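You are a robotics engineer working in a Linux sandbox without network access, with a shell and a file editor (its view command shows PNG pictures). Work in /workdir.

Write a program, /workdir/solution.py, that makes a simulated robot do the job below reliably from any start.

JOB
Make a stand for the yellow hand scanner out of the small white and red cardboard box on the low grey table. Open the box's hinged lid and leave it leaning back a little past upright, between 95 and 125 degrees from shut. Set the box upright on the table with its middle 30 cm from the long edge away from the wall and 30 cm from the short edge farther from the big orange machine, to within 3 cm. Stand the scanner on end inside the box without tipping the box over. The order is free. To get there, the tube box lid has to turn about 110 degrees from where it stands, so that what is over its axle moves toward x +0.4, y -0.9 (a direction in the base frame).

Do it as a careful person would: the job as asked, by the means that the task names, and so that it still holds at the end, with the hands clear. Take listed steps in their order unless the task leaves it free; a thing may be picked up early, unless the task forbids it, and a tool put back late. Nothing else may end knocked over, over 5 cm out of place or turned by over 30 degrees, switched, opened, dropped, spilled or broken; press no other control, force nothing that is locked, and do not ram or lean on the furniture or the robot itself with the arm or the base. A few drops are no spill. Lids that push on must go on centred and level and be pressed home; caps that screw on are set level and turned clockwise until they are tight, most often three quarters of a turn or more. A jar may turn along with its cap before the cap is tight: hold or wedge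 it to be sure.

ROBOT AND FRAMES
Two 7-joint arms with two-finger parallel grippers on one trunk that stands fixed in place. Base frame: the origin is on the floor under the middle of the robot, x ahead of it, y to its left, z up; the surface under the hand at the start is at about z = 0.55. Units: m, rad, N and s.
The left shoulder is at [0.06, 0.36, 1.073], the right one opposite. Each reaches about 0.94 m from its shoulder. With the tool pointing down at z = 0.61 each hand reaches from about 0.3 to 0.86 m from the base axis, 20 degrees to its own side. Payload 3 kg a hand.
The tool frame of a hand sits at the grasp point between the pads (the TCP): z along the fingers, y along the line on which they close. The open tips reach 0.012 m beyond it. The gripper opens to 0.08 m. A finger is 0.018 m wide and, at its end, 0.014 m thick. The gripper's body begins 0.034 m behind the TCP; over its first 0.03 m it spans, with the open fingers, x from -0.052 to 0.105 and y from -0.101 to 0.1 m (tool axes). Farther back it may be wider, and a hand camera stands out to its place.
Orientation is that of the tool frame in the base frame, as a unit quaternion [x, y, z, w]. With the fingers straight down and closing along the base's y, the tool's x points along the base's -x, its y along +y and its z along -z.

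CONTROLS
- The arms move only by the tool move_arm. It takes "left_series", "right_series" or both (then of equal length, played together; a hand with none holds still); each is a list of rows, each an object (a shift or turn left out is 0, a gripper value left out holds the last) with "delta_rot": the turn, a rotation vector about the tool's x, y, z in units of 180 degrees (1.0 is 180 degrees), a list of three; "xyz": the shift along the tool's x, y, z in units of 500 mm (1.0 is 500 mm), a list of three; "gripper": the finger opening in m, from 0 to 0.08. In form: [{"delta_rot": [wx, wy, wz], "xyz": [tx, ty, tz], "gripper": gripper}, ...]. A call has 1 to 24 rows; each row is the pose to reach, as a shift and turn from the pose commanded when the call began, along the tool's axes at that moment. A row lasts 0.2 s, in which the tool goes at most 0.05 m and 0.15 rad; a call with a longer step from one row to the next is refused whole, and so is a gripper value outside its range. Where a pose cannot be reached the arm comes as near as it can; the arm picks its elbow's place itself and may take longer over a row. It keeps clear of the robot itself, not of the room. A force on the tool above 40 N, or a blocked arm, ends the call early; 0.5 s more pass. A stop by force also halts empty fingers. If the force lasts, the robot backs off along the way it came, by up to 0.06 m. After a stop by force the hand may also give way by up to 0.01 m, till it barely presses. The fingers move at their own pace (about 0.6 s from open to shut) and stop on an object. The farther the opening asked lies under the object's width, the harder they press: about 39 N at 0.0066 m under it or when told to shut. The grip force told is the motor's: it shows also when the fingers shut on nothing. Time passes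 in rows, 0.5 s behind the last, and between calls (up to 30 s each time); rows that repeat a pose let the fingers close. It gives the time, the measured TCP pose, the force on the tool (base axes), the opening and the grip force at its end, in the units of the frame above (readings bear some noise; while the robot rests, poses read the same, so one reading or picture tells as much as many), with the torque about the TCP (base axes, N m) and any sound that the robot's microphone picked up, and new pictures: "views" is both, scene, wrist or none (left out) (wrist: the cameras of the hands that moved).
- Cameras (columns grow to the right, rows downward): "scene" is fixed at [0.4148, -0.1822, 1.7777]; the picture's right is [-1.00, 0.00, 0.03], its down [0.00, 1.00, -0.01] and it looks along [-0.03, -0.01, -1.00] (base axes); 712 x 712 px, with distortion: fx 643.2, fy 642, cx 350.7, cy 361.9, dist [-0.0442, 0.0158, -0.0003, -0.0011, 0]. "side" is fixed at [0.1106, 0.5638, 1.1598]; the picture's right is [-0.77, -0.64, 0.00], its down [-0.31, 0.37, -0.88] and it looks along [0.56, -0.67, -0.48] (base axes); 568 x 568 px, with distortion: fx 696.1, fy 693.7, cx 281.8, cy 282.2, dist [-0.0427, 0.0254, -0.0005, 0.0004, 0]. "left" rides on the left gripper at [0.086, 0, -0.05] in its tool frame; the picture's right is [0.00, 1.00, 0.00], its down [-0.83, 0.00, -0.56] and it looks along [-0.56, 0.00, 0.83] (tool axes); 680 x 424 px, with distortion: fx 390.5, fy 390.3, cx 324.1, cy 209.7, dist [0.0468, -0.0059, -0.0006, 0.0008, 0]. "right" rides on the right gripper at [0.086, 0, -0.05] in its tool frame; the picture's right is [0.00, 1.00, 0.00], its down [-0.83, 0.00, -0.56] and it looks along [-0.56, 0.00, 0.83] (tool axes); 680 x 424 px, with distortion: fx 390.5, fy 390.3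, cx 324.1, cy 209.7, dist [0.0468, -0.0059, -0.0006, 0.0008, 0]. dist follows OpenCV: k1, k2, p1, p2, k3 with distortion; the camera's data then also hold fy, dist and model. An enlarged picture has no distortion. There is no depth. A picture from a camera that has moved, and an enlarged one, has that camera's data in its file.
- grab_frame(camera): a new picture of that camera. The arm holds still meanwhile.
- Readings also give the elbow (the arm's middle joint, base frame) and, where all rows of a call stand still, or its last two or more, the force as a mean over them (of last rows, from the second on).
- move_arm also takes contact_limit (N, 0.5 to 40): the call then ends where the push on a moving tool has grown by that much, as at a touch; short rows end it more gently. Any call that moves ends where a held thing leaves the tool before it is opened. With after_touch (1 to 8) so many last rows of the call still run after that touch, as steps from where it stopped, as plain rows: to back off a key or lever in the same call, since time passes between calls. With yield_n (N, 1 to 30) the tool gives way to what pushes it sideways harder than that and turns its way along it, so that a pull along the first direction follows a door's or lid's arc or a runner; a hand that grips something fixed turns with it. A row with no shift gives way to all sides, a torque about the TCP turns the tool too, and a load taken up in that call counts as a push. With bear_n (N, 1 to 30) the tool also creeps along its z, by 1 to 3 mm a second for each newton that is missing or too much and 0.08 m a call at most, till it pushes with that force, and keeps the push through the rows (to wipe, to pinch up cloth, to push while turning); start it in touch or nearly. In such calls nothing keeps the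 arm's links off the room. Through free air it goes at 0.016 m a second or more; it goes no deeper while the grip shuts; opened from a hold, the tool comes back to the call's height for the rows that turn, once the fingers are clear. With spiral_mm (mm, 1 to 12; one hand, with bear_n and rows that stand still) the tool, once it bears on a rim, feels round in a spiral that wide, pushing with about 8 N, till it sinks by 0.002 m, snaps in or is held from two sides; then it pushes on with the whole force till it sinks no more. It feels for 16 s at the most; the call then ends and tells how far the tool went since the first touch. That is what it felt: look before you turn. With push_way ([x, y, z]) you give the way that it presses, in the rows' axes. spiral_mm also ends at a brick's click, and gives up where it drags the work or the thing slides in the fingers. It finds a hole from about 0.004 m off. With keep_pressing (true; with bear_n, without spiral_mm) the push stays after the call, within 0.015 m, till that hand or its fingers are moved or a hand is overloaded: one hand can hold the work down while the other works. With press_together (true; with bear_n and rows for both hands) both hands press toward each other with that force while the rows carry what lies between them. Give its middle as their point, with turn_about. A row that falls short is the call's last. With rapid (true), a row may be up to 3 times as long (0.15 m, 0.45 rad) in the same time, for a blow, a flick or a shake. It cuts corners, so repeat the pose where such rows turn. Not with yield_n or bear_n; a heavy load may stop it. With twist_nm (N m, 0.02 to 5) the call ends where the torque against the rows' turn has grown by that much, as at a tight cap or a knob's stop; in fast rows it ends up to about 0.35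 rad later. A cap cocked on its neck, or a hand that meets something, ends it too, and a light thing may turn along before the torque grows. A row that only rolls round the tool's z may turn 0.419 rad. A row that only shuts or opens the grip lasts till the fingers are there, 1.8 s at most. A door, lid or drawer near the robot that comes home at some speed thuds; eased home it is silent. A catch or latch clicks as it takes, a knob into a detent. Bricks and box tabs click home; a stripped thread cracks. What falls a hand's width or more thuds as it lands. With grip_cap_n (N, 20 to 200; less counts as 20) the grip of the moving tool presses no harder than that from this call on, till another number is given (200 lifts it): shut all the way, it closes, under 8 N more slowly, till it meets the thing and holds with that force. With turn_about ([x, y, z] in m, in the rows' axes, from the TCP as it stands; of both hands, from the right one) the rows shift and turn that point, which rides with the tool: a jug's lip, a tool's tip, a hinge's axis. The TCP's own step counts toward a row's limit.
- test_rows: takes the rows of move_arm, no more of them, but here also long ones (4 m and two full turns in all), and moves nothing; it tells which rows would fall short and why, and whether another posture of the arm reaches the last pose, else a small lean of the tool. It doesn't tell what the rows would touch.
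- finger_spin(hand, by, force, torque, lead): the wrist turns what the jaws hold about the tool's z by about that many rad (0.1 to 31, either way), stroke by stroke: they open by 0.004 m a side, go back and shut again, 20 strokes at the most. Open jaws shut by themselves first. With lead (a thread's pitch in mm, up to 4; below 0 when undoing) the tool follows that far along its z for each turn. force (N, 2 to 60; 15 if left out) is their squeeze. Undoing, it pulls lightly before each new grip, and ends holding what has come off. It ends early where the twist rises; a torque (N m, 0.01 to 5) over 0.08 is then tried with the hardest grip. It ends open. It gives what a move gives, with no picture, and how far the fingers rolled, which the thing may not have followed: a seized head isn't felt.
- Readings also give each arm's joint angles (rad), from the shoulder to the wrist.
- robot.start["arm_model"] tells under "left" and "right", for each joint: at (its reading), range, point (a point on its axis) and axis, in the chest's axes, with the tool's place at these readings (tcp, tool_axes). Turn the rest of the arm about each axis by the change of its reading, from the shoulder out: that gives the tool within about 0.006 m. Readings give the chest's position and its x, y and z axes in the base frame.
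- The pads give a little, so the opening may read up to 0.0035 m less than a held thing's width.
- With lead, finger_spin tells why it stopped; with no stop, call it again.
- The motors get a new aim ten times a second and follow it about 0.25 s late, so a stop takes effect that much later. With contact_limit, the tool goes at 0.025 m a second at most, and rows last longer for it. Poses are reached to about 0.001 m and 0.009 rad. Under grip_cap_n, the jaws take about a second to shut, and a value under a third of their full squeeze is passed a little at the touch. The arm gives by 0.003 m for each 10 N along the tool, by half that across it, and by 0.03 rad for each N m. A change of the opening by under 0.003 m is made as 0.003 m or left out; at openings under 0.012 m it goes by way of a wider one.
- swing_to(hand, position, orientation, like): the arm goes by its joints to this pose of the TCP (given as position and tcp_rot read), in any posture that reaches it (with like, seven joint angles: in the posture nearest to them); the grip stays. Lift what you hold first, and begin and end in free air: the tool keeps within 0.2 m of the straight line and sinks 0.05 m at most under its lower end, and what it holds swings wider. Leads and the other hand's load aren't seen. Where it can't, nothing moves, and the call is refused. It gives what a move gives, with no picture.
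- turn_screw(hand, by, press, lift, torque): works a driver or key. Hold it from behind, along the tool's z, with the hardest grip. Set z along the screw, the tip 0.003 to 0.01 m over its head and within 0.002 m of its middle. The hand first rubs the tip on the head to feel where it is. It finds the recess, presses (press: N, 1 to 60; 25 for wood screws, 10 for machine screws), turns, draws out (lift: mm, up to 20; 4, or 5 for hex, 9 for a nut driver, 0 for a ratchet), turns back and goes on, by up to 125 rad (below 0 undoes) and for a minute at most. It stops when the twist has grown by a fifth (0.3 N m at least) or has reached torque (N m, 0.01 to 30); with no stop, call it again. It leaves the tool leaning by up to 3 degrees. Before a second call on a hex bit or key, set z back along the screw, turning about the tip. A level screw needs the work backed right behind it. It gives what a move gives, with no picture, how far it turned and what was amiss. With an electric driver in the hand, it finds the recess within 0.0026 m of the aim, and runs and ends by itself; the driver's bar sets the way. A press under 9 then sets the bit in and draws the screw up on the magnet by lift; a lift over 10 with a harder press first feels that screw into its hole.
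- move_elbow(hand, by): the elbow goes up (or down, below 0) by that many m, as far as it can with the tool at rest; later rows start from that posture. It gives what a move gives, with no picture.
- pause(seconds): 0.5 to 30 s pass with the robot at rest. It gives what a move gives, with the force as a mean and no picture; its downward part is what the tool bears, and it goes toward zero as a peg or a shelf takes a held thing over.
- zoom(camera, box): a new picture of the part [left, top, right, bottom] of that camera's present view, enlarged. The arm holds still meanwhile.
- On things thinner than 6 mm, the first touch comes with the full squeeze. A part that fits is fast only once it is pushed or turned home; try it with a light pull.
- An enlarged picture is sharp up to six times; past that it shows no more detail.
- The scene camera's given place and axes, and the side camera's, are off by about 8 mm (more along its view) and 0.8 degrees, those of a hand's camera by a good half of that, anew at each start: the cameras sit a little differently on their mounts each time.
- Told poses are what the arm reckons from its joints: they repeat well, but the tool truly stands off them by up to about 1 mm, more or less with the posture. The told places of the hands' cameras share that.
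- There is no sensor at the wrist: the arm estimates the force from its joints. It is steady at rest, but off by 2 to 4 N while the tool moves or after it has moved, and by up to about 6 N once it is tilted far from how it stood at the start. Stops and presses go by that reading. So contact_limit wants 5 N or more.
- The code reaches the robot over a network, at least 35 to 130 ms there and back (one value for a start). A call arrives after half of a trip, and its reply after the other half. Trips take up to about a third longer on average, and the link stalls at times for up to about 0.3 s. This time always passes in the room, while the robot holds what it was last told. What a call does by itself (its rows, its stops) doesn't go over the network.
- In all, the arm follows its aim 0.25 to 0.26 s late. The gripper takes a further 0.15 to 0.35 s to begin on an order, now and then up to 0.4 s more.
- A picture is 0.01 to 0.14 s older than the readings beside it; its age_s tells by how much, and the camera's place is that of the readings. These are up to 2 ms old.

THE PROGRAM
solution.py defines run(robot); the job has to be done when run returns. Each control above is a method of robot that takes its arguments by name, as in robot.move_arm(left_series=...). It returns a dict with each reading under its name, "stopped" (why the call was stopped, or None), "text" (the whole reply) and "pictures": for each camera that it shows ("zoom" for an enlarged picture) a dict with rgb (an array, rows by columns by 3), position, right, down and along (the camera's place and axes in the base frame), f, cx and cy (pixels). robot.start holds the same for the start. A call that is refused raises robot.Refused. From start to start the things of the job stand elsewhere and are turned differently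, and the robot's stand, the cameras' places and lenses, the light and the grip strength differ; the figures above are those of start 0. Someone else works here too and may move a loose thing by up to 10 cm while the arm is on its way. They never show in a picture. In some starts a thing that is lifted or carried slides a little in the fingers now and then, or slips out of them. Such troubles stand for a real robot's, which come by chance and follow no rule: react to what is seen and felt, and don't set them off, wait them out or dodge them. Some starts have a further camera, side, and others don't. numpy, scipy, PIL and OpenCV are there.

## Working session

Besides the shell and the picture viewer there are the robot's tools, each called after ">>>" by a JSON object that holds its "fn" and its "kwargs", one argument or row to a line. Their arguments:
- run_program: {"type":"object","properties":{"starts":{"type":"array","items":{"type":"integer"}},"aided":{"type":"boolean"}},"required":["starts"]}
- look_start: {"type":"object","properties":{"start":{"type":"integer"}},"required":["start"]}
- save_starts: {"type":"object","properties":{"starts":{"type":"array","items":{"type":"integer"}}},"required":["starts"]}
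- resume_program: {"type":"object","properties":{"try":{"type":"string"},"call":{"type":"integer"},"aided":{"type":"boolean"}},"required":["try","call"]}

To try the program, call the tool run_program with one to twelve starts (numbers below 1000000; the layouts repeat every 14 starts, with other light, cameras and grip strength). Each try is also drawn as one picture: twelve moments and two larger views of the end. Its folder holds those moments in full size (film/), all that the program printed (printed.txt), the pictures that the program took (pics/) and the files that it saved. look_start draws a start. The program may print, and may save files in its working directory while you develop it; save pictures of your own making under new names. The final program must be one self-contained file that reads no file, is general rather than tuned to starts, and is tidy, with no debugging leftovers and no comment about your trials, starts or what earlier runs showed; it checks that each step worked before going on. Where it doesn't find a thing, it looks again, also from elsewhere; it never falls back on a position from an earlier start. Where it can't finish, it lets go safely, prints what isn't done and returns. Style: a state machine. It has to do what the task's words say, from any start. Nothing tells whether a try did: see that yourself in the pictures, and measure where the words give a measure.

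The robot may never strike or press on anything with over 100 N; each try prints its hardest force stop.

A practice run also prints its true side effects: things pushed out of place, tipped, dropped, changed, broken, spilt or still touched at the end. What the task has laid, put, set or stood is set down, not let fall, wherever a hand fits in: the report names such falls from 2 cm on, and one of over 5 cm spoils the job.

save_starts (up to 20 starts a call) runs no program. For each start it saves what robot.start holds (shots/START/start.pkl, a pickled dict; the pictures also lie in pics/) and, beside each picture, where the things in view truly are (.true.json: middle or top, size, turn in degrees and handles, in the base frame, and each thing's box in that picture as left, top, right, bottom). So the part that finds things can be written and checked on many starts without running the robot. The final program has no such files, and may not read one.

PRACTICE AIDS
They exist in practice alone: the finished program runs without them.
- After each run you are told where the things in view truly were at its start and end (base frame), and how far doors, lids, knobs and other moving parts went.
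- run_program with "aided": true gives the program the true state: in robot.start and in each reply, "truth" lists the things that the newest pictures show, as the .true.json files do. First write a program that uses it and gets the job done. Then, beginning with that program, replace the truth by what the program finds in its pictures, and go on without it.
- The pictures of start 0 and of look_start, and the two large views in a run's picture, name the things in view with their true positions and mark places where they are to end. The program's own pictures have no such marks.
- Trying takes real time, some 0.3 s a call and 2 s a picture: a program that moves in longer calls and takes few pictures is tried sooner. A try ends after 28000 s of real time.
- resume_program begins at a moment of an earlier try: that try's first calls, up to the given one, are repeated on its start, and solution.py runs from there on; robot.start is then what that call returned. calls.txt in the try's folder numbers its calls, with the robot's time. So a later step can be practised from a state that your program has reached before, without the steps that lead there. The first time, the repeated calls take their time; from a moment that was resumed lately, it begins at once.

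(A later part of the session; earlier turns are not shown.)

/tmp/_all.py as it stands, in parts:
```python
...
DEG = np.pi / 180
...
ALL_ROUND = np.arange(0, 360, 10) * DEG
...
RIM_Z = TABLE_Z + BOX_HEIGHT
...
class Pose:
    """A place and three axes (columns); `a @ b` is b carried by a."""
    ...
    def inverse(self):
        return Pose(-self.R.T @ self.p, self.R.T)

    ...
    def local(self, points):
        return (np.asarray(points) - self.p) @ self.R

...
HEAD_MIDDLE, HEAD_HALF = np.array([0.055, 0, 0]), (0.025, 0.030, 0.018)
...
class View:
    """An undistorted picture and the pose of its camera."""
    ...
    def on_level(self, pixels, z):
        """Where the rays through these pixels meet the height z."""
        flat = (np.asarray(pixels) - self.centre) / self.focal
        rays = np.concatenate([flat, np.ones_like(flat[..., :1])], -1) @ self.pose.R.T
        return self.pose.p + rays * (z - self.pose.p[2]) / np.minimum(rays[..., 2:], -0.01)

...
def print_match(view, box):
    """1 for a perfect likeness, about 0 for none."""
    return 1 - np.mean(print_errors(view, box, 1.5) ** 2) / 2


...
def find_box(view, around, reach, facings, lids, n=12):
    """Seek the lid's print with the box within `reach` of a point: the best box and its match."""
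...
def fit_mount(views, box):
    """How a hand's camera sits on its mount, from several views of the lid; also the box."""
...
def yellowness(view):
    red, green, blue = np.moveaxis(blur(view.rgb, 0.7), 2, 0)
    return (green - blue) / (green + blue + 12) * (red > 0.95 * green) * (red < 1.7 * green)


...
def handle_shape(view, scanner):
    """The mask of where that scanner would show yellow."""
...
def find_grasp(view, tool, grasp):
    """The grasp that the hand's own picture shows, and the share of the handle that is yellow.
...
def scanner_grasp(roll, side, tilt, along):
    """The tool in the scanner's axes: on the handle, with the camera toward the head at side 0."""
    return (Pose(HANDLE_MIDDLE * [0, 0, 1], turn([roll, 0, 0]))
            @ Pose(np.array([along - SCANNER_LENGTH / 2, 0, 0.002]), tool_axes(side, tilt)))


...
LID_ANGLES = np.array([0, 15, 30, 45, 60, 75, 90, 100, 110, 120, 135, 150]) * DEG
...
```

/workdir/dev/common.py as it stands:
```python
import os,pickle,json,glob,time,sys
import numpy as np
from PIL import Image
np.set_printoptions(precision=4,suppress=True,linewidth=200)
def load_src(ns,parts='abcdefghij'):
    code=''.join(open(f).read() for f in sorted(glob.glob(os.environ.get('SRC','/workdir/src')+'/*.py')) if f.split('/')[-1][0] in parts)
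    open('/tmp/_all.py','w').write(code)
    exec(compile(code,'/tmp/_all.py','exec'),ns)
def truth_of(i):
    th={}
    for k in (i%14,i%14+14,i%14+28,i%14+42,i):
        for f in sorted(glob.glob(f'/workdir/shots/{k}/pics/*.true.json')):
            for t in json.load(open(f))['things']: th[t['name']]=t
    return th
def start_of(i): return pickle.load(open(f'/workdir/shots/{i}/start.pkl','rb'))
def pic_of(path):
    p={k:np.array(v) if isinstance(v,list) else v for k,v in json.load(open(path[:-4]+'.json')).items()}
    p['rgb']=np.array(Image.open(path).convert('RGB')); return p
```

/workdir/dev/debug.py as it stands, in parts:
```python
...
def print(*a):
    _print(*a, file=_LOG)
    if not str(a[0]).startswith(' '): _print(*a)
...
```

```bash
cd /workdir && cat src/f_kin.py src/g_routes.py src/h_arm.py
```

```text
# --------------------------------------------------------------------------
# Reach and room
# --------------------------------------------------------------------------

# Balls that cover the right arm with all joints at 0: link, place from the shoulder, radius.
LINK_BALLS = np.array([
    (2, 0, 0, 0.2, 0.07), (3, 0.083, 0.045, 0.316, 0.07), (3, 0.083, -0.045, 0.316, 0.07),
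    (3, 0.01, 0, 0.41, 0.07), (4, 0, 0.01, 0.49, 0.07), (4, 0, 0.07, 0.57, 0.055),
    (4, 0, 0.085, 0.635, 0.055), (4, 0, 0.075, 0.7, 0.065), (5, 0, 0, 0.7, 0.07),
    (5, -0.088, 0, 0.668, 0.06), (5, -0.088, 0, 0.73, 0.06), (6, -0.088, 0, 0.78, 0.05),
    (6, -0.088, 0.06, 0.785, 0.035), (6, -0.088, -0.06, 0.785, 0.035)])
# Balls in the tool's axes: the gripper's body with its camera, and the open fingers.
HAND_BALLS = np.array([(0, y, -0.06, 0.029) for y in (-0.078, -0.04, 0, 0.04, 0.078)]
                      + [(0.089, 0, -0.055, 0.024), (0.05, 0, -0.065, 0.018),
                         (-0.038, 0, -0.066, 0.022)])
FINGER_BALLS = np.array([(0, y, z, 0.01) for y in (-0.045, 0.045) for z in (0.002, -0.02)])
NO_BALLS = np.zeros((0, 4))
FINGER_TIP = 0.012
WRIST_FOLD = 2.5    # The sixth joint is kept under this angle.


def matrix(pose):
    return np.vstack([np.column_stack([pose.R, pose.p]), [0, 0, 0, 1]])


class Chain:
    """An arm's kinematics; the methods take many postures at once."""

    def __init__(self, start, hand):
        model = start["arm_model"][hand]
        chest = Pose(np.array(start["chest position"]), np.array(start["chest axes"]).T)
        self.at = np.array(model["at"])
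        self.low, self.high = np.array(model["range"]).T
        self.high[5] = WRIST_FOLD
        self.points = chest.carry(model["point"])
        self.axes = np.array([unit(chest.R @ axis) for axis in model["axis"]])
        self.twists = np.zeros((7, 4, 4))
        self.twists[:, :3, :3] = np.cross(np.eye(3), self.axes[:, None])
        self.twists[:, :3, 3] = np.cross(self.points, self.axes)
        tool = chest @ Pose(np.array(model["tcp"]), np.array(model["tool_axes"]).T)
        self.tool = matrix(Pose(tool.p, turn(turn_vector(tool.R))))
        self.ball_links = LINK_BALLS[:, 0].astype(int)
        straight = self.points[0] + LINK_BALLS[:, 1:4] * [1, -1 if hand == "left" else 1, 1]
        undo = np.linalg.inv(self.links(np.zeros((1, 7)))[0, self.ball_links])
        self.ball_places = undo[..., :3] @ straight[..., None] + undo[..., 3:]
        self.random = np.random.default_rng(0)
        self.seeds = self.random.uniform([-0.8, 0, -1, 1, -1.2, 0, -3.4],
                                         [1.5, 1.2, 1, 2.6, 1.2, 1.8, 1.9], (32, 7))

    def links(self, postures):
        angles = (postures - self.at)[..., None, None]
        frames = (np.eye(4) + np.sin(angles) * self.twists
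                  + (1 - np.cos(angles)) * (self.twists @ self.twists))
        for j in range(1, 7):
            frames[:, j] = frames[:, j - 1] @ frames[:, j]
        return frames

    def pose(self, posture):
        tool = self.links(posture[None])[0, 6] @ self.tool
        return Pose(tool[:3, 3], tool[:3, :3])

    def step(self, postures, pose):
        """The postures after the least joint motion toward the pose, and how far off they were."""
        frames = self.links(postures)
        tool = frames[:, 6] @ self.tool
        axes = (frames[..., :3, :3] @ self.axes[..., None])[..., 0]
        points = (frames[..., :3, :3] @ self.points[..., None])[..., 0] + frames[..., :3, 3]
        slopes = np.concatenate([np.cross(axes, tool[:, None, :3, 3] - points), axes], 2)
        twist = np.cross(tool[:, :3, :3].swapaxes(1, 2), pose.R.T).sum(1) / 2
        errors = np.hstack([pose.p - tool[:, :3, 3], twist])
        normal = slopes.swapaxes(1, 2) @ slopes + 1e-4 * np.eye(6)
        change = (slopes @ np.linalg.solve(normal, errors[..., None]))[..., 0]
        change /= np.maximum(1, np.abs(change).max(1, keepdims=True) / 0.5)
        return postures + change, np.abs(tool - matrix(pose)).max((1, 2))

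    def postures(self, pose, present):
        """Various postures that reach the pose."""
        postures = np.vstack([present, self.seeds])
        for _ in range(24):
            postures, miss = self.step(postures, pose)
            postures = np.clip(postures, self.low + 0.1, self.high - 0.1)
        return postures[miss < 0.001]

    def slack(self, postures):
        """How far each posture keeps from the joints' limits."""
        return np.minimum(postures - self.low, self.high - postures).min(-1)

    def balls(self, postures, on_tool):
        """For each posture the arm's balls and those on the tool, as rows x, y, z, radius."""
        frames = self.links(postures)
        tool = frames[:, 6] @ self.tool
        places = np.concatenate([(frames[:, self.ball_links] @ self.ball_places)[..., :3, 0],
                                 on_tool[:, :3] @ tool[:, :3, :3].swapaxes(1, 2)
                                 + tool[:, None, :3, 3]], 1)
        radii = np.append(LINK_BALLS[:, 4], on_tool[:, 3])
        return np.dstack([places, np.broadcast_to(radii, places.shape[:2])])


def block(frame, low, high):
    """An obstacle between two corners in that frame: its middle's pose, half sizes and rounding."""
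    low, high = np.array(low, float), np.array(high, float)
    return Pose(frame.carry((low + high) / 2), frame.R), (high - low) / 2, 0.0


def clearance(balls, obstacles):
    """How far each ball is from the nearest obstacle."""
    places = balls[..., :3]
    each = [np.linalg.norm(np.maximum(np.abs(pose.local(places)) - half, 0), axis=-1) - radius
            for pose, half, radius in obstacles]
    return np.min(each, axis=0) - balls[..., 3]


TABLE_TOP = block(BASE, (-2, -2, 0), (2, 2, TABLE_Z))
TRAVEL_FLOOR = block(BASE, (-2, -2, 0), (2, 2, TRAVEL_Z))


def inland(table, points):
    """How far the points lie inside the table's edges."""
    x, y, _ = np.moveaxis(table.local(points), -1, 0)
    return np.min([x, -y, TABLE_DEPTH - x], axis=0)


def furniture(table):
    """The wall, the cartons on the table's end by the machine, and the robot's own stand."""
    bundle = table.nudged([0.12, -0.655, 0, 0, 0, -12 * DEG])
    return [block(table, (TABLE_DEPTH - 0.015, -2, -1), (2, 2, 2)),
            block(table, (0.405, -1.2, 0), (TABLE_DEPTH, -0.58, 0.38)),
            block(table, (0.405, -1.2, 0.38), (TABLE_DEPTH, -0.555, 0.59)),
            block(bundle, (-0.09, -0.125, 0), (0.09, 0.125, 0.08)),
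            block(BASE, (-0.3, -0.6, 0), (0.17, 0.6, 0.75)),
            *(block(BASE, (-0.1, y - 0.08, 0), (0.14, y + 0.08, 1.1)) for y in (-0.36, 0.36))]


def box_blocks(box):
    """The four walls and the lid."""
    x, y = BOX_DEPTH / 2, BOX_WIDTH / 2
    walls = [((x, -y), (x, y)), ((-x, -y), (-x, y)), ((-x, y), (x, y)), ((-x, -y), (x, -y))]
    return ([block(box.foot, (*a, 0), (*b, BOX_HEIGHT)) for a, b in walls]
            + [block(box.lid_at(box.lid), (0, -y, 0), (LID_LENGTH, y, CARD))])


def scanner_blocks(scanner):
    return [block(scanner, points.min(0), points.max(0)) for points in (HANDLE, HEAD)]


BOX_BALLS = np.array([(x, y, 0.03, 0.04) for x in (-0.028, 0.028) for y in (-0.028, 0.028)]
                     + [(-0.08, y, 0.17, 0.035) for y in (-0.035, 0.035)])
SCANNER_BALLS = np.array([(x, 0, -0.003, 0.02) for x in (-0.062, -0.035, -0.008, 0.02)]
                         + [(0.062, y, 0, 0.021) for y in (-0.014, 0.014)])


def carried(pose, balls):
    return np.column_stack([pose.carry(balls[:, :3]), balls[:, 3]])


def gaps(poses, balls, obstacles):
    """For each pose of the tool, how near these balls on it come to an obstacle."""
    return clearance(np.array([carried(pose, balls) for pose in poses]), obstacles).min(1)


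def fill(start, poses, step, swing):
    """Poses from the start through the given ones, at most `step` m and `swing` rad apart."""
    filled = []
    for a, b in zip([start, *poses], poses):
        spin = turn_vector(a.R.T @ b.R)
        n = int(max(np.linalg.norm(b.p - a.p) / step, np.linalg.norm(spin) / swing)) + 1
        filled += [Pose(a.p + (b.p - a.p) * k / n, a.R @ turn(spin * k / n))
                   for k in range(1, n + 1)]
    return filled


def raised(pose, load=NO_BALLS):
    """Straight above the pose, with the hand and its load higher than the things on the table."""
    balls = carried(pose, np.vstack([HAND_BALLS, FINGER_BALLS, load]))
    return pose.shifted(UP * max(TRAVEL_Z + 0.02 - (balls[:, 2] - balls[:, 3]).min(), 0))


def retreat(pose, away):
    """The way out from the pose: first by the shift `away`, then up."""
    return [pose.shifted(away), raised(pose.shifted(away))]


@dataclass
class Route:
    """The tool's poses for one deed, and the shift that frees the hand after it.

    `load` covers what the hand holds during the work, in the tool's axes.
    """

    approach: list
    work: list = field(default_factory=list)
    away: np.ndarray = None
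    load: np.ndarray = field(default_factory=NO_BALLS.copy)


def rate_route(chain, present, route, obstacles):
    """The cost of the route (infinite if it cannot be done) and the posture to begin it in."""
    poses = route.approach[:1] + fill(route.approach[0], route.approach[1:], 0.03, 0.15)
    loaded = fill(poses[-1], route.work, 0.015, 0.15)
    poses += loaded
    if route.away is not None:
        poses += fill(poses[-1], retreat(poses[-1], route.away), 0.03, 0.15)
    tight = min(gaps(poses, HAND_BALLS, [TABLE_TOP, *obstacles]).min(),
                gaps(poses, FINGER_BALLS, obstacles).min())
    if len(route.load):
        # A load that is close to something already may stay as close, but come no closer.
        gap = gaps(loaded, route.load, obstacles)
        tight = min(tight, gap.min() + max(0.008 - gap[0], 0))
    if tight < 0.004:
        return np.inf, None
    trail = chain.postures(poses[0], present)[None]
    for pose in poses[1:]:
        postures, miss = chain.step(chain.step(trail[-1], pose)[0], pose)
        sound = (miss < 0.03) & (chain.slack(postures) > 0.05)
        trail = np.concatenate([trail, postures[None]])[:, sound]
        if not sound.any():
            break
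    if not trail.size:
        return np.inf, None
    room = clearance(chain.balls(trail.reshape(-1, 7), NO_BALLS), [TABLE_TOP, *obstacles])
    room = room.reshape(*trail.shape[:2], -1).min((0, 2))
    slack = chain.slack(trail).min(0)
    jerk = np.abs(np.diff(trail, axis=0)).max((0, 2), initial=0)
    cost = (np.where(room > 0.004, 40 * np.maximum(0.04 - room, 0), np.inf)
            + 40 * max(0.015 - tight, 0) + 4 * np.maximum(0.4 - slack, 0)
            + 3 * np.maximum(jerk - 0.25, 0) + 3 * np.maximum(0.8 - trail[..., 3].min(0), 0)
            + 0.15 * np.mean(trail[..., 2] ** 2 + 0.5 * trail[..., 4] ** 2, axis=0)
            + 0.05 * np.linalg.norm(trail[0] - present, axis=1))
    return cost.min(), trail[0, cost.argmin()]


def between(way, count):
    """That many postures spread along the way, from its first to its last."""
    marks = np.linspace(0, len(way) - 1, count)
    return np.column_stack([np.interp(marks, np.arange(len(way)), joint) for joint in way.T])


def is_clear(chain, way, obstacles, load):
    """Does the way keep 2 cm from each obstacle, or as far as its ends do?"""
    balls = chain.balls(between(way, 49), np.vstack([HAND_BALLS, FINGER_BALLS, load]))
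    room = np.array([clearance(balls, [obstacle]).min(1) for obstacle in obstacles])
    return np.all(room.min(1) > np.minimum(room[:, [0, -1]].min(1), 0.02) - 0.004)


def clear_ways(chain, start, end, obstacles, load=NO_BALLS):
    """Clear ways by the joints, each over one posture in between; the more direct ones first."""
    for spread in np.linspace(0, 0.7, 200):
        via = np.clip((start + end) / 2 + spread * chain.random.normal(size=7),
                      chain.low + 0.1, chain.high - 0.1)
        way = np.array([start, via, end])
        if is_clear(chain, way, obstacles, load):
            yield way


def free_way(chain, start, end, obstacles):
    """The postures that take the empty hand to the end, or None."""
    way = next(clear_ways(chain, start, end, obstacles), None)
    if way is None:
        return None
    return [posture for a, b in zip(way, way[1:])
            for posture in np.linspace(a, b, int(np.abs(b - a).max() / 0.8) + 2)[1:]]


def carrying_way(chain, start, end, obstacles, load, table, box):
    """The postures that take the load to the end in short, slow steps, or None.

    In case it slips out of the fingers, it keeps low, off the table's edges and beside the box.
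    """
    direct = np.array([start, end])
    weights = np.array([600, 600, 600, 600, 100, 100, 100])  # The first joints move it farthest.
    length = np.sqrt(weights @ (end - start) ** 2)
    if length < 9 and is_clear(chain, direct, obstacles, load):
        return [end]
    steps = 2 + int(length / 6)
    on_tool = np.vstack([HAND_BALLS, FINGER_BALLS, load])
    blend = between(np.eye(steps + 1), 3 * steps + 1)
    nudges = 1e-4 * np.vstack([np.zeros(7), np.eye(7)])

    def harm(postures):
        balls = chain.balls(postures, on_tool)
        middle = balls[:, -len(load):, :3].mean(1)
        beside = np.linalg.norm((middle - box.foot.p)[:, :2], axis=1)
        return (np.sum((np.maximum(0.04 - clearance(balls, obstacles), 0) / 0.005) ** 2, axis=1)
                + (np.maximum(0.15 - inland(table, middle), 0) / 0.03) ** 2
                + (np.maximum(0.13 - beside, 0) / 0.02) ** 2
                + ((middle[:, 2] - TABLE_Z) / 0.05) ** 2)

    def whole(vias):
        return np.vstack([start, vias.reshape(-1, 7), end])

    def cost_and_slope(vias):
        way = whole(vias)
        harms = harm(((blend @ way)[:, None] + nudges).reshape(-1, 7)).reshape(-1, 8)
        slope = blend.T @ (harms[:, 1:] - harms[:, :1]) / 1e-4
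        return (harms[:, 0].sum() + np.sum(weights * np.diff(way, axis=0) ** 2),
                (slope[1:-1] - 2 * weights * np.diff(way, 2, axis=0)).ravel())

    limits = list(zip(chain.low + 0.1, chain.high - 0.1)) * (steps - 1)
    guesses = [between(way, steps + 1)[1:-1].ravel()
               for way in (direct, *islice(clear_ways(chain, start, end, obstacles, load), 2))]
    bent = [minimize(cost_and_slope, guess, jac=True, bounds=limits, options={"maxfun": 100}).x
            for guess in guesses]
    clear = [vias for vias in bent + guesses if is_clear(chain, whole(vias), obstacles, load)]
    if not clear:
        return None
    return list(whole(min(clear, key=lambda vias: cost_and_slope(vias)[0]))[1:])


# --------------------------------------------------------------------------
# Routes
# --------------------------------------------------------------------------

# The fingertip's distance from the hinge over the lid's angle: it begins at the lip and slides in.
LID_ARC = (np.array([-5, 0, 10, 25, 55, 90]) * DEG, (0.106, 0.106, 0.1045, 0.101, 0.099, 0.093))

# Where the fingers can pinch a wall, in the box's axes, and on which side the camera then is.
PINCHES = [((0.012, BOX_WIDTH / 2 - CARD / 2), 0), ((0.012, CARD / 2 - BOX_WIDTH / 2), 0),
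           ((BOX_DEPTH / 2 - CARD / 2, 0), np.pi / 2), ((BOX_DEPTH / 2 - CARD / 2, 0), -np.pi / 2)]

# Grasps that can stand the scanner, and such that only move it: the camera's side, the hand's
# tilt, and how far from the handle's end the pads lie. None of them reaches the button.
STANDING_GRASPS = [(0, tilt, 0.025) for tilt in (32, 45, 22, 15, 8)]
MOVING_GRASPS = [(side, tilt, along) for along in (0.025, 0.056)
                 for side, tilts in ((0, (22, 45, 8, -6)), (180, (20, 6, -6))) for tilt in tilts]


def tool_axes(side, lean):
    """Fingers down with the camera on that side, then their tips leaning toward it."""
    return turn(UP * side) @ np.diag([1.0, -1.0, -1.0]) @ turn([0, lean, 0])


def looking(camera, target, distance, side, lean, aside=0.0):
    """The tool's pose in which its camera looks at the target, or that far beside it."""
    axes = tool_axes(side, lean)
    place = target - axes @ (distance * camera.R[:, 2] + camera.p + [0, aside, 0])
    return raised(Pose(place, axes))


def lid_route(box, tilt, camera_in_front):
    """The fingertips get under the lid's lip, or behind a lid too far open, and swing it."""
    opening = box.lid < LID_GOAL
    axes = (tool_axes(box.facing, -tilt) if camera_in_front
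            else tool_axes(box.facing + np.pi, tilt))
    tip = axes @ [0.009 if opening != camera_in_front else -0.009, 0, 0.005]

    def at(angle, radius):
        return Pose(box.lid_at(angle).carry([radius, 0, 0]) - tip, axes)

    if box.lid < 10 * DEG:
        first = -5 * DEG
        beside = at(first, BOX_DEPTH + 0.02)
        approach = [beside.shifted(UP * 0.06), beside]
    else:
        first = box.lid + (-14 if opening else 14) * DEG
        approach = [at(first, LID_LENGTH + 0.06), at(first, LID_LENGTH + 0.02)]
    last = LID_GOAL + 0.04 * (LID_GOAL - box.lid)  # The light box gives way a little.
    angles = np.linspace(first, last, int(abs(last - first) / (5 * DEG)) + 2)
    return Route([raised(approach[0]), *approach], [at(a, np.interp(a, *LID_ARC)) for a in angles],
                 heading(box.facing) * (0.025 if opening else -0.025))


def drag_route(box, place, side, lean):
    """Press on the shut lid with the open fingertips and slide the box to the place."""
    press = Pose(box.foot.p + UP * (BOX_HEIGHT + CARD + FINGER_TIP), tool_axes(side, lean))
    hover = press.shifted(UP * (0.012 + LID_LENGTH * np.sin(box.lid)))
    return Route([raised(hover), hover, press], [press.shifted(place - box.foot.p)],
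                 np.zeros(3), carried(press.inverse() @ box.foot, BOX_BALLS[:4]))


def box_route(box, place, spin, pinch, lift):
    """Pinch a wall from above, carry the box low over the table to the place and turn it."""
    grasp = Pose(np.array([*pinch[0], BOX_HEIGHT - 0.012]), tool_axes(pinch[1], 0))
    change = np.array([place[0] - box.x, place[1] - box.y, spin, 0])
    low = [box.plus(change * share).foot @ grasp for share in np.linspace(0, 1, 13)]
    return Route([raised(low[0]), low[0].shifted(UP * 0.035), low[0]],
                 [pose.shifted(UP * lift) for pose in low] + low[-1:],
                 np.zeros(3), carried(grasp.inverse(), BOX_BALLS))


def scanner_grasp(roll, side, tilt, along):
    """The tool in the scanner's axes: on the handle, with the camera toward the head at side 0."""
    return (Pose(HANDLE_MIDDLE * [0, 0, 1], turn([roll, 0, 0]))
            @ Pose(np.array([along - SCANNER_LENGTH / 2, 0, 0.002]), tool_axes(side, tilt)))


def camera_over_handle(grasp):
    """Does the hand's camera lie on the head's side, from where it sees the held handle?"""
    return grasp.R[0, 0] > 0


def pick_route(scanner, box, grasp):
    """Come onto the handle and lift the scanner off the table, or out of the box."""
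    pick = scanner @ grasp
    hover = pick.shifted(0.02 * UP - 0.035 * pick.R[:, 2])
    lifted = pick.shifted(UP * (BOX_HEIGHT + 0.035 if holds(box, scanner) else 0.04))
    return Route([raised(hover), hover, pick], [lifted],
                 None, carried(grasp.inverse(), SCANNER_BALLS))


def placed(grasp, place, side, pitch):
    """The held scanner at the place: its head to that side at pitch 0, down at 90 degrees."""
    axes = tool_axes(side, np.arctan2(grasp.R[0, 2], grasp.R[0, 0]) - pitch) @ grasp.R.T
    return resting(axes, place).shifted(UP * (place[2] - TABLE_Z))


def stand_route(box, grasp, forward, side):
    """Bring the scanner over the rim from the box's front and lower it onto its head."""
    side += box.facing
    down = placed(grasp, box.foot.carry([forward, 0, CARD]), side, np.pi / 2) @ grasp
    over = down.shifted(UP * (BOX_HEIGHT + 0.02))
    return Route([over.shifted(heading(side) * (0.095 - forward))], [over, down],
                 -0.05 * down.R[:, 2], carried(grasp.inverse(), SCANNER_BALLS))


def lay_route(grasp, high, place, side, pitch):
    """Put the scanner on the table, from just over it or from high above."""
    down = placed(grasp, place, side, pitch) @ grasp
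    load = carried(grasp.inverse(), SCANNER_BALLS)
    over = raised(down, load) if high else down.shifted(UP * 0.04)
    return Route([over], [down], -0.03 * down.R[:, 2], load)


# --------------------------------------------------------------------------
# The arms
# --------------------------------------------------------------------------

class Setback(Exception):
    """A step did not go as meant."""


class Arm:
    """One arm with its gripper and its camera."""

    def __init__(self, robot, hand):
        self.robot, self.hand = robot, hand
        self.chain = Chain(robot.start, hand)
        self.aim = BASE
        self.read(robot.start)
        self.camera = self.pose.inverse() @ View(robot.start["pictures"][hand]).told
        self.mount = None
        self.outward = 1 if hand == "left" else -1
        self.home = Pose(np.array([0.40, 0.5 * self.outward, 1.0]),
                         tool_axes(108 * DEG * self.outward, -10 * DEG))
        self.home_joints = self.joints

    def read(self, reply):
        """Take the readings; where the tool stayed off its aim, the robot goes on from the tool."""
        self.pose = Pose(np.array(reply[f"{self.hand}_position"]),
                         Rotation.from_quat(reply[f"{self.hand}_tcp_rot"]).as_matrix())
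        self.joints = np.array(reply[f"{self.hand}_joint angles"])
        self.width = reply[f"{self.hand}_grip_width"]
        shift, spin = self.pose.gap(self.aim)
        if reply.get("stopped") or shift > 0.002 or spin > 0.012:
            self.aim = self.pose
        return not reply.get("stopped") and shift < 0.006 and spin < 0.06

    def play(self, poses, grip=None, **options):
        rows = []
        for pose in poses:
            step = self.aim.inverse() @ pose
            rows.append({"xyz": (step.p / 0.5).tolist(),
                         "delta_rot": (turn_vector(step.R) / np.pi).tolist()})
            if grip is not None:
                rows[-1]["gripper"] = grip
        reply = self.robot.move_arm(**{f"{self.hand}_series": rows}, **options)
        self.aim = poses[-1]
        return self.read(reply)

    def follow(self, poses, step=0.03, **options):
        """Move the tool through the poses, `step` m a row; False if it stopped or fell short."""
        poses = fill(self.aim, poses, step, min(0.12, 6 * step))
        return all(self.play(poses[k:k + 24], **options) for k in range(0, len(poses), 24))

    def grip(self, opening, **options):
        self.play([self.aim], opening, **options)

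    def swing(self, pose, posture):
        reply = self.robot.swing_to(hand=self.hand, position=pose.p.tolist(), like=posture.tolist(),
                                    orientation=Rotation.from_matrix(pose.R).as_quat().tolist())
        self.aim = pose
        return self.read(reply)

    def look(self):
        picture = self.robot.grab_frame(camera=self.hand)["pictures"][self.hand]
        return View(picture, np.zeros(6) if self.mount is None else self.mount)

    def balls(self, load=NO_BALLS):
        return self.chain.balls(self.joints[None], np.vstack([HAND_BALLS, FINGER_BALLS, load]))[0]

    def has_scanner(self):
        return 0.022 < self.width < 0.045

    def obstacles(self):
        """Itself at home, as the other arm must see it."""
        return [(Pose(ball[:3], np.eye(3)), np.zeros(3), ball[3] + 0.02)
                for ball in self.chain.balls(self.home_joints[None], HAND_BALLS)[0]]


@dataclass
class Plan:
    """One way to do a deed: which arm, from which posture, and with which of the options."""

    cost: float = np.inf
    arm: Arm = None
    posture: np.ndarray = None
    route: Route = None
    option: tuple = ()

    def __bool__(self):
        return bool(self.cost < np.inf)

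    def __lt__(self, other):
        return self.cost < other.cost


def require(condition, trouble):
    if not condition:
        raise Setback(trouble)
```

```bash
cd /workdir && cat src/c_vision.py; cat dev/t_h4.py; ls runs/031_start84 runs/031_start84/pics | head -150; cat runs/031_start84/printed.txt
```

```text
# --------------------------------------------------------------------------
# Pictures
# --------------------------------------------------------------------------

class View:
    """An undistorted picture and the pose of its camera."""

    def __init__(self, picture, mount=np.zeros(6)):
        self.focal = np.array([picture["f"], picture.get("fy", picture["f"])])
        self.centre = np.array([picture["cx"], picture["cy"]])
        lens = np.array([[self.focal[0], 0, self.centre[0]],
                         [0, self.focal[1], self.centre[1]], [0, 0, 1]])
        rgb = np.asarray(picture["rgb"], np.float32)
        self.size = np.array(rgb.shape[1::-1])
        maps = cv2.initUndistortRectifyMap(lens, np.array(picture.get("dist", [0.0] * 5), float),
                                           None, lens, tuple(self.size), cv2.CV_32FC1)
        self.rgb = cv2.remap(rgb, *maps, cv2.INTER_LINEAR, borderMode=cv2.BORDER_REPLICATE)
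        axes = np.column_stack([picture[k] for k in ("right", "down", "along")])
        self.told = Pose(np.array(picture["position"], float), turn(turn_vector(axes)))
        self.remount(mount)

    def remount(self, mount):
        """Correct the told pose by how the camera truly sits on its mount."""
        self.pose = self.told.nudged(mount)

    def pixels(self, points):
        local = self.pose.local(points)
        return local[..., :2] / np.maximum(local[..., 2:], 0.01) * self.focal + self.centre

    def shows(self, pixels, border=4):
        return np.all((pixels > border) & (pixels < self.size - 1 - border), axis=-1)

    def on_level(self, pixels, z):
        """Where the rays through these pixels meet the height z."""
        flat = (np.asarray(pixels) - self.centre) / self.focal
        rays = np.concatenate([flat, np.ones_like(flat[..., :1])], -1) @ self.pose.R.T
        return self.pose.p + rays * (z - self.pose.p[2]) / np.minimum(rays[..., 2:], -0.01)

    def scale(self, point):
        """Pixels to the metre at that point."""
        return self.focal[0] / max(self.pose.local(point)[2], 0.05)


def blur(image, sigma):
    return cv2.GaussianBlur(image, (0, 0), sigma)


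def sample(image, pixels):
    return cv2.remap(image, pixels.astype(np.float32), None, cv2.INTER_LINEAR,
                     borderMode=cv2.BORDER_REPLICATE)


def hull_mask(view, pixels):
    mask = np.zeros(view.rgb.shape[:2], np.uint8)
    hull = cv2.convexHull(np.clip(pixels, -5000, 5000).round().astype(np.int32))
    return cv2.fillConvexPoly(mask, hull, 1) > 0


def painted(view, points):
    """The mask of the hull round these points."""
    return hull_mask(view, view.pixels(points))


def likeness(earlier, later, points, balls):
    """How alike two pictures from one place show what lies round the points, 1 at the most.

    What the balls hide is left out; None if that is nearly all.
    """
    region = cv2.dilate(painted(later, points).astype(np.uint8), np.ones((9, 9)))
    whole = region.sum()
    for ball in balls:
        if later.pose.local(ball[:3])[2] > 0.1:
            cv2.circle(region, later.pixels(ball[:3]).round().astype(int).tolist(),
                       round(1.2 * ball[3] * later.scale(ball[:3])), 0, -1)
    if region.sum() <= 0.2 * whole:
        return None
    before, after = (np.log(blur(view.rgb, 1.2) + 12) - np.log(blur(view.rgb, 4) + 12)
                     for view in (earlier, later))
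    return unit(before[region > 0].ravel()) @ unit(after[region > 0].ravel())


def minimise(errors, steps, loss_scale, loss="soft_l1"):
    """The change, in multiples of about `steps`, that makes the errors least."""
    steps = np.asarray(steps, float)

    def slopes(x):
        return np.column_stack([errors((x + d) * steps) - errors((x - d) * steps)
                                for d in 0.25 * np.eye(len(steps))]) / 0.5

    return steps * least_squares(lambda x: errors(x * steps), np.zeros(len(steps)), slopes,
                                 loss=loss, f_scale=loss_scale, max_nfev=20, ftol=1e-4).x


# --------------------------------------------------------------------------
# Finding the box
# --------------------------------------------------------------------------

BOX_STEPS = np.array([0.001, 0.001, 0.02, 0.02])


def draw_print(n=500):
    """The print on both faces of the lid: a frame, four tubes and the name under them."""
    cream, red, white, orange = (215, 213, 190), (110, 50, 46), (220, 222, 206), (172, 115, 55)
    patches = [(0.05, 0.05, 0.95, 0.95, red), (0.067, 0.067, 0.933, 0.933, cream),
               (0.16, 0.732, 0.836, 0.835, (170, 143, 128))]
    for left in (0.24, 0.39, 0.54, 0.69):
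        patches += [(left, 0.157, left + 0.07, 0.48, red),
                    (left + 0.006, 0.164, left + 0.064, 0.48, white),
                    (left, 0.48, left + 0.07, 0.62, orange)]
    image = np.full((n, n, 3), cream, np.float32)
    for left, top, right, bottom, colour in patches:
        image[round(top * n):round(bottom * n), round(left * n):round(right * n)] = colour
    return image


PRINT = draw_print()


def print_points(box, eye, n):
    """An n by n grid over that face of the lid which is turned to the eye."""
    lid = box.lid_at(box.lid)
    across, down = np.meshgrid(*2 * [(np.arange(n) + 0.5) / n])
    outer = lid.local(eye)[2] > 0
    return lid.carry(np.dstack([(down if outer else 1 - down) * LID_LENGTH,
                                (across - 0.5) * BOX_WIDTH, np.full((n, n), CARD * outer)]))


def light_and_warmth(rgb):
    """Two channels in which a shadow or a colour cast is a mere offset."""
    log = np.log(rgb + 12)
    return np.dstack([log[..., 1], 2 * (log[..., 0] - log[..., 2])])


def print_pattern(patch, sigma):
    """The detail in a patch of the lid's size, free of shading."""
    return light_and_warmth(blur(patch, sigma)) - light_and_warmth(blur(patch, 4 * sigma))


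def print_errors(view, box, sigma, n=64):
    """How the picture differs from the print of a lid that stands so; 0 where it is out of view."""
    pixels = view.pixels(print_points(box, view.pose.p, n))
    shown = view.shows(pixels, 0)[..., None]
    seen = print_pattern(sample(view.rgb, pixels), sigma) * shown
    drawn = print_pattern(cv2.resize(PRINT, (n, n), interpolation=cv2.INTER_AREA), sigma)
    seen *= np.sqrt(np.mean((drawn * shown) ** 2) / (np.mean(seen ** 2) + 1e-9))
    return ((seen - drawn)[::2, ::2] / drawn.std()).ravel()


def print_match(view, box):
    """1 for a perfect likeness, about 0 for none."""
    return 1 - np.mean(print_errors(view, box, 1.5) ** 2) / 2


def fit_box(view, box, lid_known):
    """The box, near the given one, whose lid is most like the picture."""
    free = np.eye(4)[:3 if lid_known else 4]
    for sigma in (3.0, 1.5):
        change = minimise(lambda x: print_errors(view, box.plus(x @ free), sigma),
                          free @ BOX_STEPS, 1.0)
        box = box.plus(change @ free)
    return box


def find_box(view, around, reach, facings, lids, n=12):
    """Seek the lid's print with the box within `reach` of a point: the best box and its match."""
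    steps = np.arange(-reach, reach + 0.001, 0.006)
    places = np.array([[around[0] + x, around[1] + y, 0] for x in steps for y in steps])
    places = places[view.shows(view.pixels(places + UP * RIM_Z), -60)]
    if not len(places):
        return None, 0.0
    image = light_and_warmth(blur(view.rgb, 0.003 * view.scale(places.mean(0) + UP * RIM_Z)))
    drawn = light_and_warmth(cv2.resize(blur(PRINT, 6), (n, n), interpolation=cv2.INTER_AREA))
    drawn = drawn[1:-1, 1:-1].reshape(-1, 2)
    drawn = unit((drawn - drawn.mean(0)).ravel())
    shifts = (places @ view.pose.R).astype(np.float32)[:, None]
    guesses = []
    for facing, lid in product(facings, lids):
        box = Box(0, 0, facing, lid)
        grid = print_points(box, view.pose.p - places.mean(0), n)[1:-1, 1:-1].reshape(-1, 3)
        local = shifts + view.pose.local(grid).astype(np.float32)
        pixels = local[..., :2] / np.maximum(local[..., 2:], 0.01) * view.focal + view.centre
        seen = sample(image, pixels)
        seen = (seen - seen.mean(1, keepdims=True)).reshape(len(places), -1)
        score = seen @ drawn / (np.linalg.norm(seen, axis=1) + 1.0)
        best = score.argmax()
        guesses.append((score[best], box.plus([*places[best, :2], 0, 0])))
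    guesses.sort(key=lambda guess: -guess[0])
    boxes = [fit_box(view, box, len(lids) == 1) for _, box in guesses[:4]]
    box = max(boxes, key=lambda b: print_match(view, b))
    return box, print_match(view, box)


def fit_mount(views, box):
    """How a hand's camera sits on its mount, from several views of the lid; also the box."""
    mount = np.zeros(6)
    free = np.eye(4)[:4 if box.lid else 3]
    for sigma in (5.0, 2.5, 1.2):
        def errors(x):
            for view in views:
                view.remount(mount + x[:6])
            moved = box.plus(x[6:] @ free)
            usual = (mount + x[:6]) / np.repeat([0.004, 0.003], 3)
            return np.concatenate([print_errors(v, moved, sigma) for v in views] + [usual])

        change = minimise(errors, [0.001] * 3 + [0.004] * 3 + [*free @ BOX_STEPS], 1.0)
        mount, box = mount + change[:6], box.plus(change[6:] @ free)
    for view in views:
        view.remount(mount)
    return mount, box


import sys; exec(open('dev/t_h3.py').read().split("if __name__")[0]); load_src(globals())
out=[]
for name,n,v,tool,g,true,tr in cases:
    t=time.time(); g2,m=find_grasp(v,tool,g); t=time.time()-t
    ends=[HEAD_MIDDLE,-HEAD_MIDDLE]
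    slip=np.linalg.norm(g2.local(ends)-g.local(ends),axis=1).max()
    tl=lambda g:np.arctan2(g.R[0,2],g.R[0,0])/DEG
    # from a wrong expectation
    gw=g@BASE.nudged([0.004,0,0.008,0,(-25 if tl(g)>20 else 15)*DEG,0])
    g3,m3=find_grasp(v,tool,gw)
    out.append((slip,name,n,m,tl(g2)-tl(g),1000*(tool@g2.inverse()).local(tr['centre']),tl(g3)-tl(g2),t))
out.sort(key=lambda o:-o[0])
for o in out[:16]: print('%.1f'%(o[0]*1000),o[1],o[2],'m%.2f dtilt %.1f'%o[3:5],o[5].round(0),'other start %.1f, %.1fs'%o[6:])
print(np.percentile([o[0] for o in out],[50,80]), np.sort(np.abs([o[6] for o in out]))[-6:], min(o[3] for o in out))
runs/031_start84:
calls.txt
film
film.png
pics
printed.txt
solution.py

runs/031_start84/pics:
000_left.json
000_left.png
000_right.json
000_right.png
000_scene.json
000_scene.png
000_side.json
000_side.png
004_scene.json
004_scene.png
008_right.json
008_right.png
011_right.json
011_right.png
015_right.json
015_right.png
019_right.json
019_right.png
022_right.json
022_right.png
026_right.json
026_right.png
027_left.json
027_left.png
032_right.json
032_right.png
033_left.json
033_left.png
035_left.json
035_left.png
045_right.json
045_right.png
048_right.json
048_right.png
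049_left.json
049_left.png
054_left.json
054_left.png
057_left.json
057_left.png
069_right.json
069_right.png
073_right.json
073_right.png
074_left.json
074_left.png
085_left.json
085_left.png
089_left.json
089_left.png
094_left.json
094_left.png
099_left.json
099_left.png
102_left.json
102_left.png
103_right.json
103_right.png
108_left.json
108_left.png
113_left.json
113_left.png
116_left.json
116_left.png
117_right.json
117_right.png
124_left.json
124_left.png
129_left.json
129_left.png
144_left.json
144_left.png
147_left.json
147_left.png
153_left.json
153_left.png
154_right.json
154_right.png
158_left.json
158_left.png
163_left.json
163_left.png
174_left.json
174_left.png
177_left.json
177_left.png
183_left.json
183_left.png
184_right.json
184_right.png
189_left.json
189_left.png
193_left.json
193_left.png
194_left.json
194_left.png
199_left.json
199_left.png
206_left.json
206_left.png
210_left.json
210_left.png
213_left.json
213_left.png
214_right.json
214_right.png
224_right.json
224_right.png
227_right.json
227_right.png
233_right.json
233_right.png
234_left.json
234_left.png
238_left.json
238_left.png
241_left.json
241_left.png
250_right.json
250_right.png
253_right.json
253_right.png
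259_right.json
259_right.png
260_left.json
260_left.png
272_left.json
272_left.png
275_left.json
275_left.png
278_left.json
278_left.png
279_right.json
279_right.png
283_left.json
283_left.png
288_left.json
288_left.png
295_left.json
295_left.png
298_left.json
Setback in PICK_SCANNER: the scanner has been moved
Setback in STAND_SCANNER: the arm was stopped on its way
Setback in STAND_SCANNER: the arm was stopped on its way
Setback in STAND_SCANNER: the arm was stopped on its way
Done: the scanner stands in the open box, and the box is at its place.
```

```bash
cd /workdir && cat dev/t_h3.py; sed -n 255,330p runs/031_start84/calls.txt | cut -c1-170; cat runs/031_start84/pics/325_left.json; ls runs | tail -45; nproc
```

```text
import sys, pickle, re, os, time, numpy as np, cv2
sys.path.insert(0,'dev')
from common import *
load_src(globals())
S=pickle.load(open('/tmp/held.pkl','rb'))
def yellowness(view):
    red, green, blue = np.moveaxis(blur(view.rgb, 0.7), 2, 0)
    return (green - blue) / (green + blue + 12) * (red > 0.95 * green) * (red < 1.7 * green)
def handle_shape(view, scanner):
    handle = painted(view, scanner.carry(HANDLE))
    eye = scanner.local(view.pose.p)
    if eye[2] > BUTTON[:, 2].min(): handle &= ~painted(view, scanner.carry(BUTTON))
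    if eye[0] > HEAD[:, 0].min(): handle &= ~painted(view, scanner.carry(HEAD))
    return handle
def find_held(view, tool, grasp, TH, PEN, GATE, EDGE):
    yellow = yellowness(view) > TH
    hue = np.log(blur(view.rgb,1.5)[...,0]+5)-np.log(blur(view.rgb,1.5)[...,1]+5)
    own = yellow & handle_shape(view, tool @ grasp.inverse())
    votes = np.where(yellow & (hue < np.median(hue[own]) + GATE), 1, -PEN).astype(np.float32)
    log=np.log(blur(view.rgb,1.0)+12)
    step=np.tanh(np.linalg.norm(np.roll(log,2,1)-np.roll(log,-2,1),axis=2)/0.4)
    def pose(x): return tool.nudged([*x[:3], 0, x[3], 0]) @ grasp.inverse()
    def score(x):
        sh=handle_shape(view, pose(x))
        s=votes[sh].sum()
        if EDGE: s+=EDGE*step[:,1:][sh[:,1:]!=sh[:,:-1]].sum()
        return s
    x = max((np.array([a,0,b,t]) for a,b,t in product((-0.012,0,0.012),(-0.012,0,0.012,0.024),np.arange(-60,41,10)*DEG)), key=score)
    steps=np.array([0.004,0.001,0.004,4*DEG])
    moves=np.array(list(product((0,-1,1),repeat=4)))
    for k in range(10):
        cand=x+moves*steps; cand=cand[np.abs(cand[:,1])<0.0041]
        n=max(cand,key=score)
        if np.all(n==x): steps=steps/2
        x=n
    shape=handle_shape(view,pose(x))
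    return x,pose(x),(votes[shape]>0).mean(), votes
first={}
cases=[]
for name,n,tilt,(n_,cam,pic,T,arms) in S:
    hand,p,R,mount=[a for a in arms if a[0]==cam][0]
    tr=T['hand scanner']
    if name=='013_start18' and n>100: continue
    if tr['tilt']<30 or tr['tilt']>150 or name=='013_start20' and n==196: first[name]=min((32,45,22,15,8),key=lambda t:abs(t-tilt))
    tilt=first[name]
    if name=='011_start9': tilt=15
    roll=-np.pi/2 if name=='013_start20' and n>150 else 0
    true=-28 if name=='013_start20' and n in(86,89) else 0
    cases.append((name,n,View(pic,mount),Pose(p,R),scanner_grasp(roll,tilt*DEG),true,tr))
if __name__=='__main__':
  for par in eval(sys.argv[1]):
    E=[];Z=[];M=[]
    for name,n,v,tool,g,true,tr in cases:
        x,est,m,_=find_held(v,tool,g,*par)
        E.append(x[3]/DEG-true); Z.append(1000*est.local(tr['centre'])[2]); M.append(m)
    E=np.array(E);Z=np.array(Z); w=np.argsort(-np.abs(E))[:4]
    print(par,'tilt mean %.1f sd %.1f'%(E.mean(),E.std()),'z %.1f sd %.1f'%(Z.mean(),Z.std()),'m>%.2f'%min(M),[(cases[k][0][1:3]+cases[k][0][9:],cases[k][1],round(float(E[k]),1)) for k in w],flush=True)
255 405.8 s swing_to
256 406.8 s swing_to
257 406.8 s grab_frame
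258 408.4 s swing_to
259 409.8 s swing_to
260 409.9 s grab_frame
261 412.8 s swing_to
262 414.1 s swing_to
263 415.5 s swing_to
264 416.9 s swing_to
265 416.9 s grab_frame
266 417.2 s grab_frame
267 419.7 s swing_to
268 421.1 s swing_to
269 423.5 s move_arm
270 423.6 s grab_frame
271 426.4 s move_arm
272 427.8 s move_arm
273 429.4 s move_arm
274 429.4 s grab_frame
275 434.4 s swing_to
276 435.7 s swing_to
277 436.9 s swing_to
278 438.2 s swing_to
279 439.6 s swing_to
280 441.0 s swing_to
281 442.4 s swing_to
282 443.8 s swing_to
283 444.6 s move_arm
284 444.6 s grab_frame
285 444.8 s grab_frame
286 446.2 s swing_to
287 447.0 s move_arm
288 447.1 s grab_frame
289 447.2 s grab_frame
290 449.2 s move_arm
291 449.3 s grab_frame
292 449.4 s grab_frame
293 451.1 s swing_to
294 451.9 s move_arm
295 451.9 s grab_frame
296 452.0 s grab_frame
297 453.6 s swing_to
298 454.3 s move_arm
299 454.4 s grab_frame
300 454.5 s grab_frame
301 456.6 s move_arm
302 456.7 s grab_frame
303 456.8 s grab_frame
304 458.4 s swing_to
305 459.2 s move_arm
306 459.3 s grab_frame
307 459.4 s grab_frame
308 460.9 s swing_to
309 461.7 s move_arm
310 461.7 s grab_frame
311 461.9 s grab_frame
312 463.9 s move_arm
313 464.0 s grab_frame
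314 464.1 s grab_frame
315 465.8 s swing_to
316 466.6 s move_arm
317 466.7 s grab_frame
318 466.8 s grab_frame
319 468.3 s swing_to
320 469.1 s move_arm
321 469.1 s grab_frame
322 469.2 s grab_frame
323 471.3 s move_arm
324 471.4 s grab_frame
325 471.4 s grab_frame
326 473.1 s swing_to
327 473.9 s move_arm
328 473.9 s grab_frame
329 474.0 s grab_frame
330 475.6 s swing_to
{"position": [0.6335, 0.0149, 0.7393], "right": [0.9771, -0.2129, -0.0038], "down": [0.0771, 0.3368, 0.9384], "along": [-0.1984, -0.9172, 0.3455], "f": 390.5, "cx": 324.1, "cy": 209.7, "fy": 390.3, "dist": [0.0468, -0.0059, -0.0006, 0.0008, 0], "model": "radial", "age_s": 0.037}017_start68
017_start69
017_start70
017_start71
018_start62
019_start62
020_start62
021_start62
022_start62
023_start72
023_start73
023_start74
023_start75
023_start76
023_start77
023_start78
023_start79
023_start80
023_start81
023_start82
023_start83
024_start75
025_start76
026_start76
027_start76
028_start79
029_start83
030_start62
030_start73
030_start75
030_start76
030_start79
030_start83
031_start84
031_start85
031_start86
031_start87
031_start88
031_start89
031_start90
031_start91
031_start92
031_start93
031_start94
031_start95
2
```

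```bash
cd /workdir && cat > dev/t_loop.py <<'EOF'
import sys, glob, time
sys.path.insert(0,'dev')
from common import *
load_src(globals())
d='runs/031_start84/pics/'
cam=Pose(np.array([0.086,0,-0.05]),None)
st=start_of(0)
tool0=Pose(np.array(st['left_position']),Rotation.from_quat(st['left_tcp_rot']).as_matrix())
cam=tool0.inverse()@View(st['pictures']['left']).told
names=sorted(glob.glob(d+'*_left.png'))
P=lambda n:pic_of(d+f'{n:03d}_left.png')
views=[View(P(n)) for n in (85,89,94)]
box,m=find_box(views[1],views[1].on_level(views[1].centre,RIM_Z+0.05),0.14,ALL_ROUND,LID_ANGLES)
mount,box=fit_mount(views,box); print(mount,box,m,[print_match(v,box) for v in views])
np.save('/tmp/mount84.npy',mount)
tl=lambda g:np.arctan2(g.R[0,2],g.R[0,0])/DEG
held=[]
for f in names:
    n=int(f.split('/')[-1][:3]); v=View(pic_of(f),mount)
    a=(yellowness(v)>0.21).mean()
    if a>0.08: held.append(n); print(n,round(a,3),end='; ')
print()
EOF
python3 dev/t_loop.py
```

```text
[-0.0002  0.0034  0.0034  0.0225  0.0226 -0.0097] Box(x=np.float64(0.5990812529066273), y=np.float64(-0.14868616849649927), facing=np.float64(1.3535711877749135), lid=np.float64(1.8882189099381907)) 0.9560352 [np.float32(0.9563948), np.float32(0.964037), np.float32(0.97178686)]
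108 0.136; 124 0.11; 129 0.189; 158 0.139; 163 0.315; 189 0.103; 193 0.102; 194 0.102; 199 0.1; 283 0.139; 288 0.315; 309 0.139; 313 0.318; 325 0.33; 329 0.33; 332 0.328; 336 0.331; 340 0.326; 343 0.327; 348 0.331; 352 0.329; 355 0.328; 359 0.331; 363 0.33; 366 0.329; 370 0.332; 374 0.33; 377 0.329; 382 0.332; 387 0.33; 390 0.329; 394 0.331; 398 0.33; 401 0.329; 405 0.331; 409 0.33; 412 0.329; 416 0.331; 420 0.33; 423 0.329; 428 0.331; 432 0.326; 435 0.327; 439 0.331; 443 0.331; 446 0.33; 450 0.331; 454 0.33; 457 0.329; 
```

```bash
cd /workdir && cat > dev/t_loop2.py <<'EOF'
import sys, glob, time
sys.path.insert(0,'dev')
from common import *
load_src(globals())
d='runs/031_start84/pics/'
st=start_of(0)
tool0=Pose(np.array(st['left_position']),Rotation.from_quat(st['left_tcp_rot']).as_matrix())
cam=tool0.inverse()@View(st['pictures']['left']).told
P=lambda n:pic_of(d+f'{n:03d}_left.png')
mount=np.load('/tmp/mount84.npy')
tl=lambda g:np.arctan2(g.R[0,2],g.R[0,0])/DEG
v=View(P(313),mount); tool=v.told@cam.inverse()
tilt=np.arcsin(np.hypot(*tool.R[:2,2]))/DEG; print('tilt',tilt)
g=scanner_grasp(np.pi,0,min((32,45,22,15,8),key=lambda t:abs(t-tilt))*DEG,0.025)
ims=[]
for n in (313,325,329,332,336,340,343,348,352):
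    v=View(P(n),mount); tool=v.told@cam.inverse()
    g2,m=find_grasp(v,tool,g)
    ends=[HEAD_MIDDLE,-HEAD_MIDDLE]
    slip=np.linalg.norm(g2.local(ends)-g.local(ends),axis=1).max()
    print(n,'slip %.1f m %.2f'%(slip*1000,m),g2.p,'tilt %.1f'%tl(g2))
    im=np.ascontiguousarray(v.rgb[...,::-1]).astype(np.uint8)
    for gg,c in ((g,(255,0,0)),(g2,(0,0,255))):
        cs,_=cv2.findContours(handle_shape(v,tool@gg.inverse()).astype(np.uint8),cv2.RETR_LIST,cv2.CHAIN_APPROX_NONE)
        cv2.drawContours(im,cs,-1,c,1)
    cv2.putText(im,f'{n} {slip*1000:.1f}',(5,25),0,0.8,(0,255,0),2); ims.append(im)
    if m>0.75 and slip>0.008: g=g2
cv2.imwrite('view/a.png',np.vstack([np.hstack(ims[k:k+2]) for k in (0,2,4)]))
EOF
python3 dev/t_loop2.py
```

```text
tilt 14.946214240313001
313 slip 12.7 m 0.99 [-0.0673 -0.     -0.006 ] tilt 13.3
325 slip 16.8 m 0.81 [-0.0546  0.      0.0021] tilt 11.8
329 slip 18.1 m 0.98 [-0.0679 -0.     -0.0076] tilt 13.0
332 slip 7.6 m 0.97 [-0.0603 -0.     -0.0078] tilt 12.5
336 slip 6.2 m 0.98 [-0.074  -0.     -0.0071] tilt 14.0
340 slip 4.6 m 0.97 [-0.0636 -0.     -0.0067] tilt 14.0
343 slip 6.2 m 0.97 [-0.0617 -0.     -0.0075] tilt 13.0
348 slip 12.6 m 0.81 [-0.0714  0.      0.0023] tilt 12.0
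352 slip 13.3 m 0.98 [-0.0759 -0.     -0.0079] tilt 13.0
```

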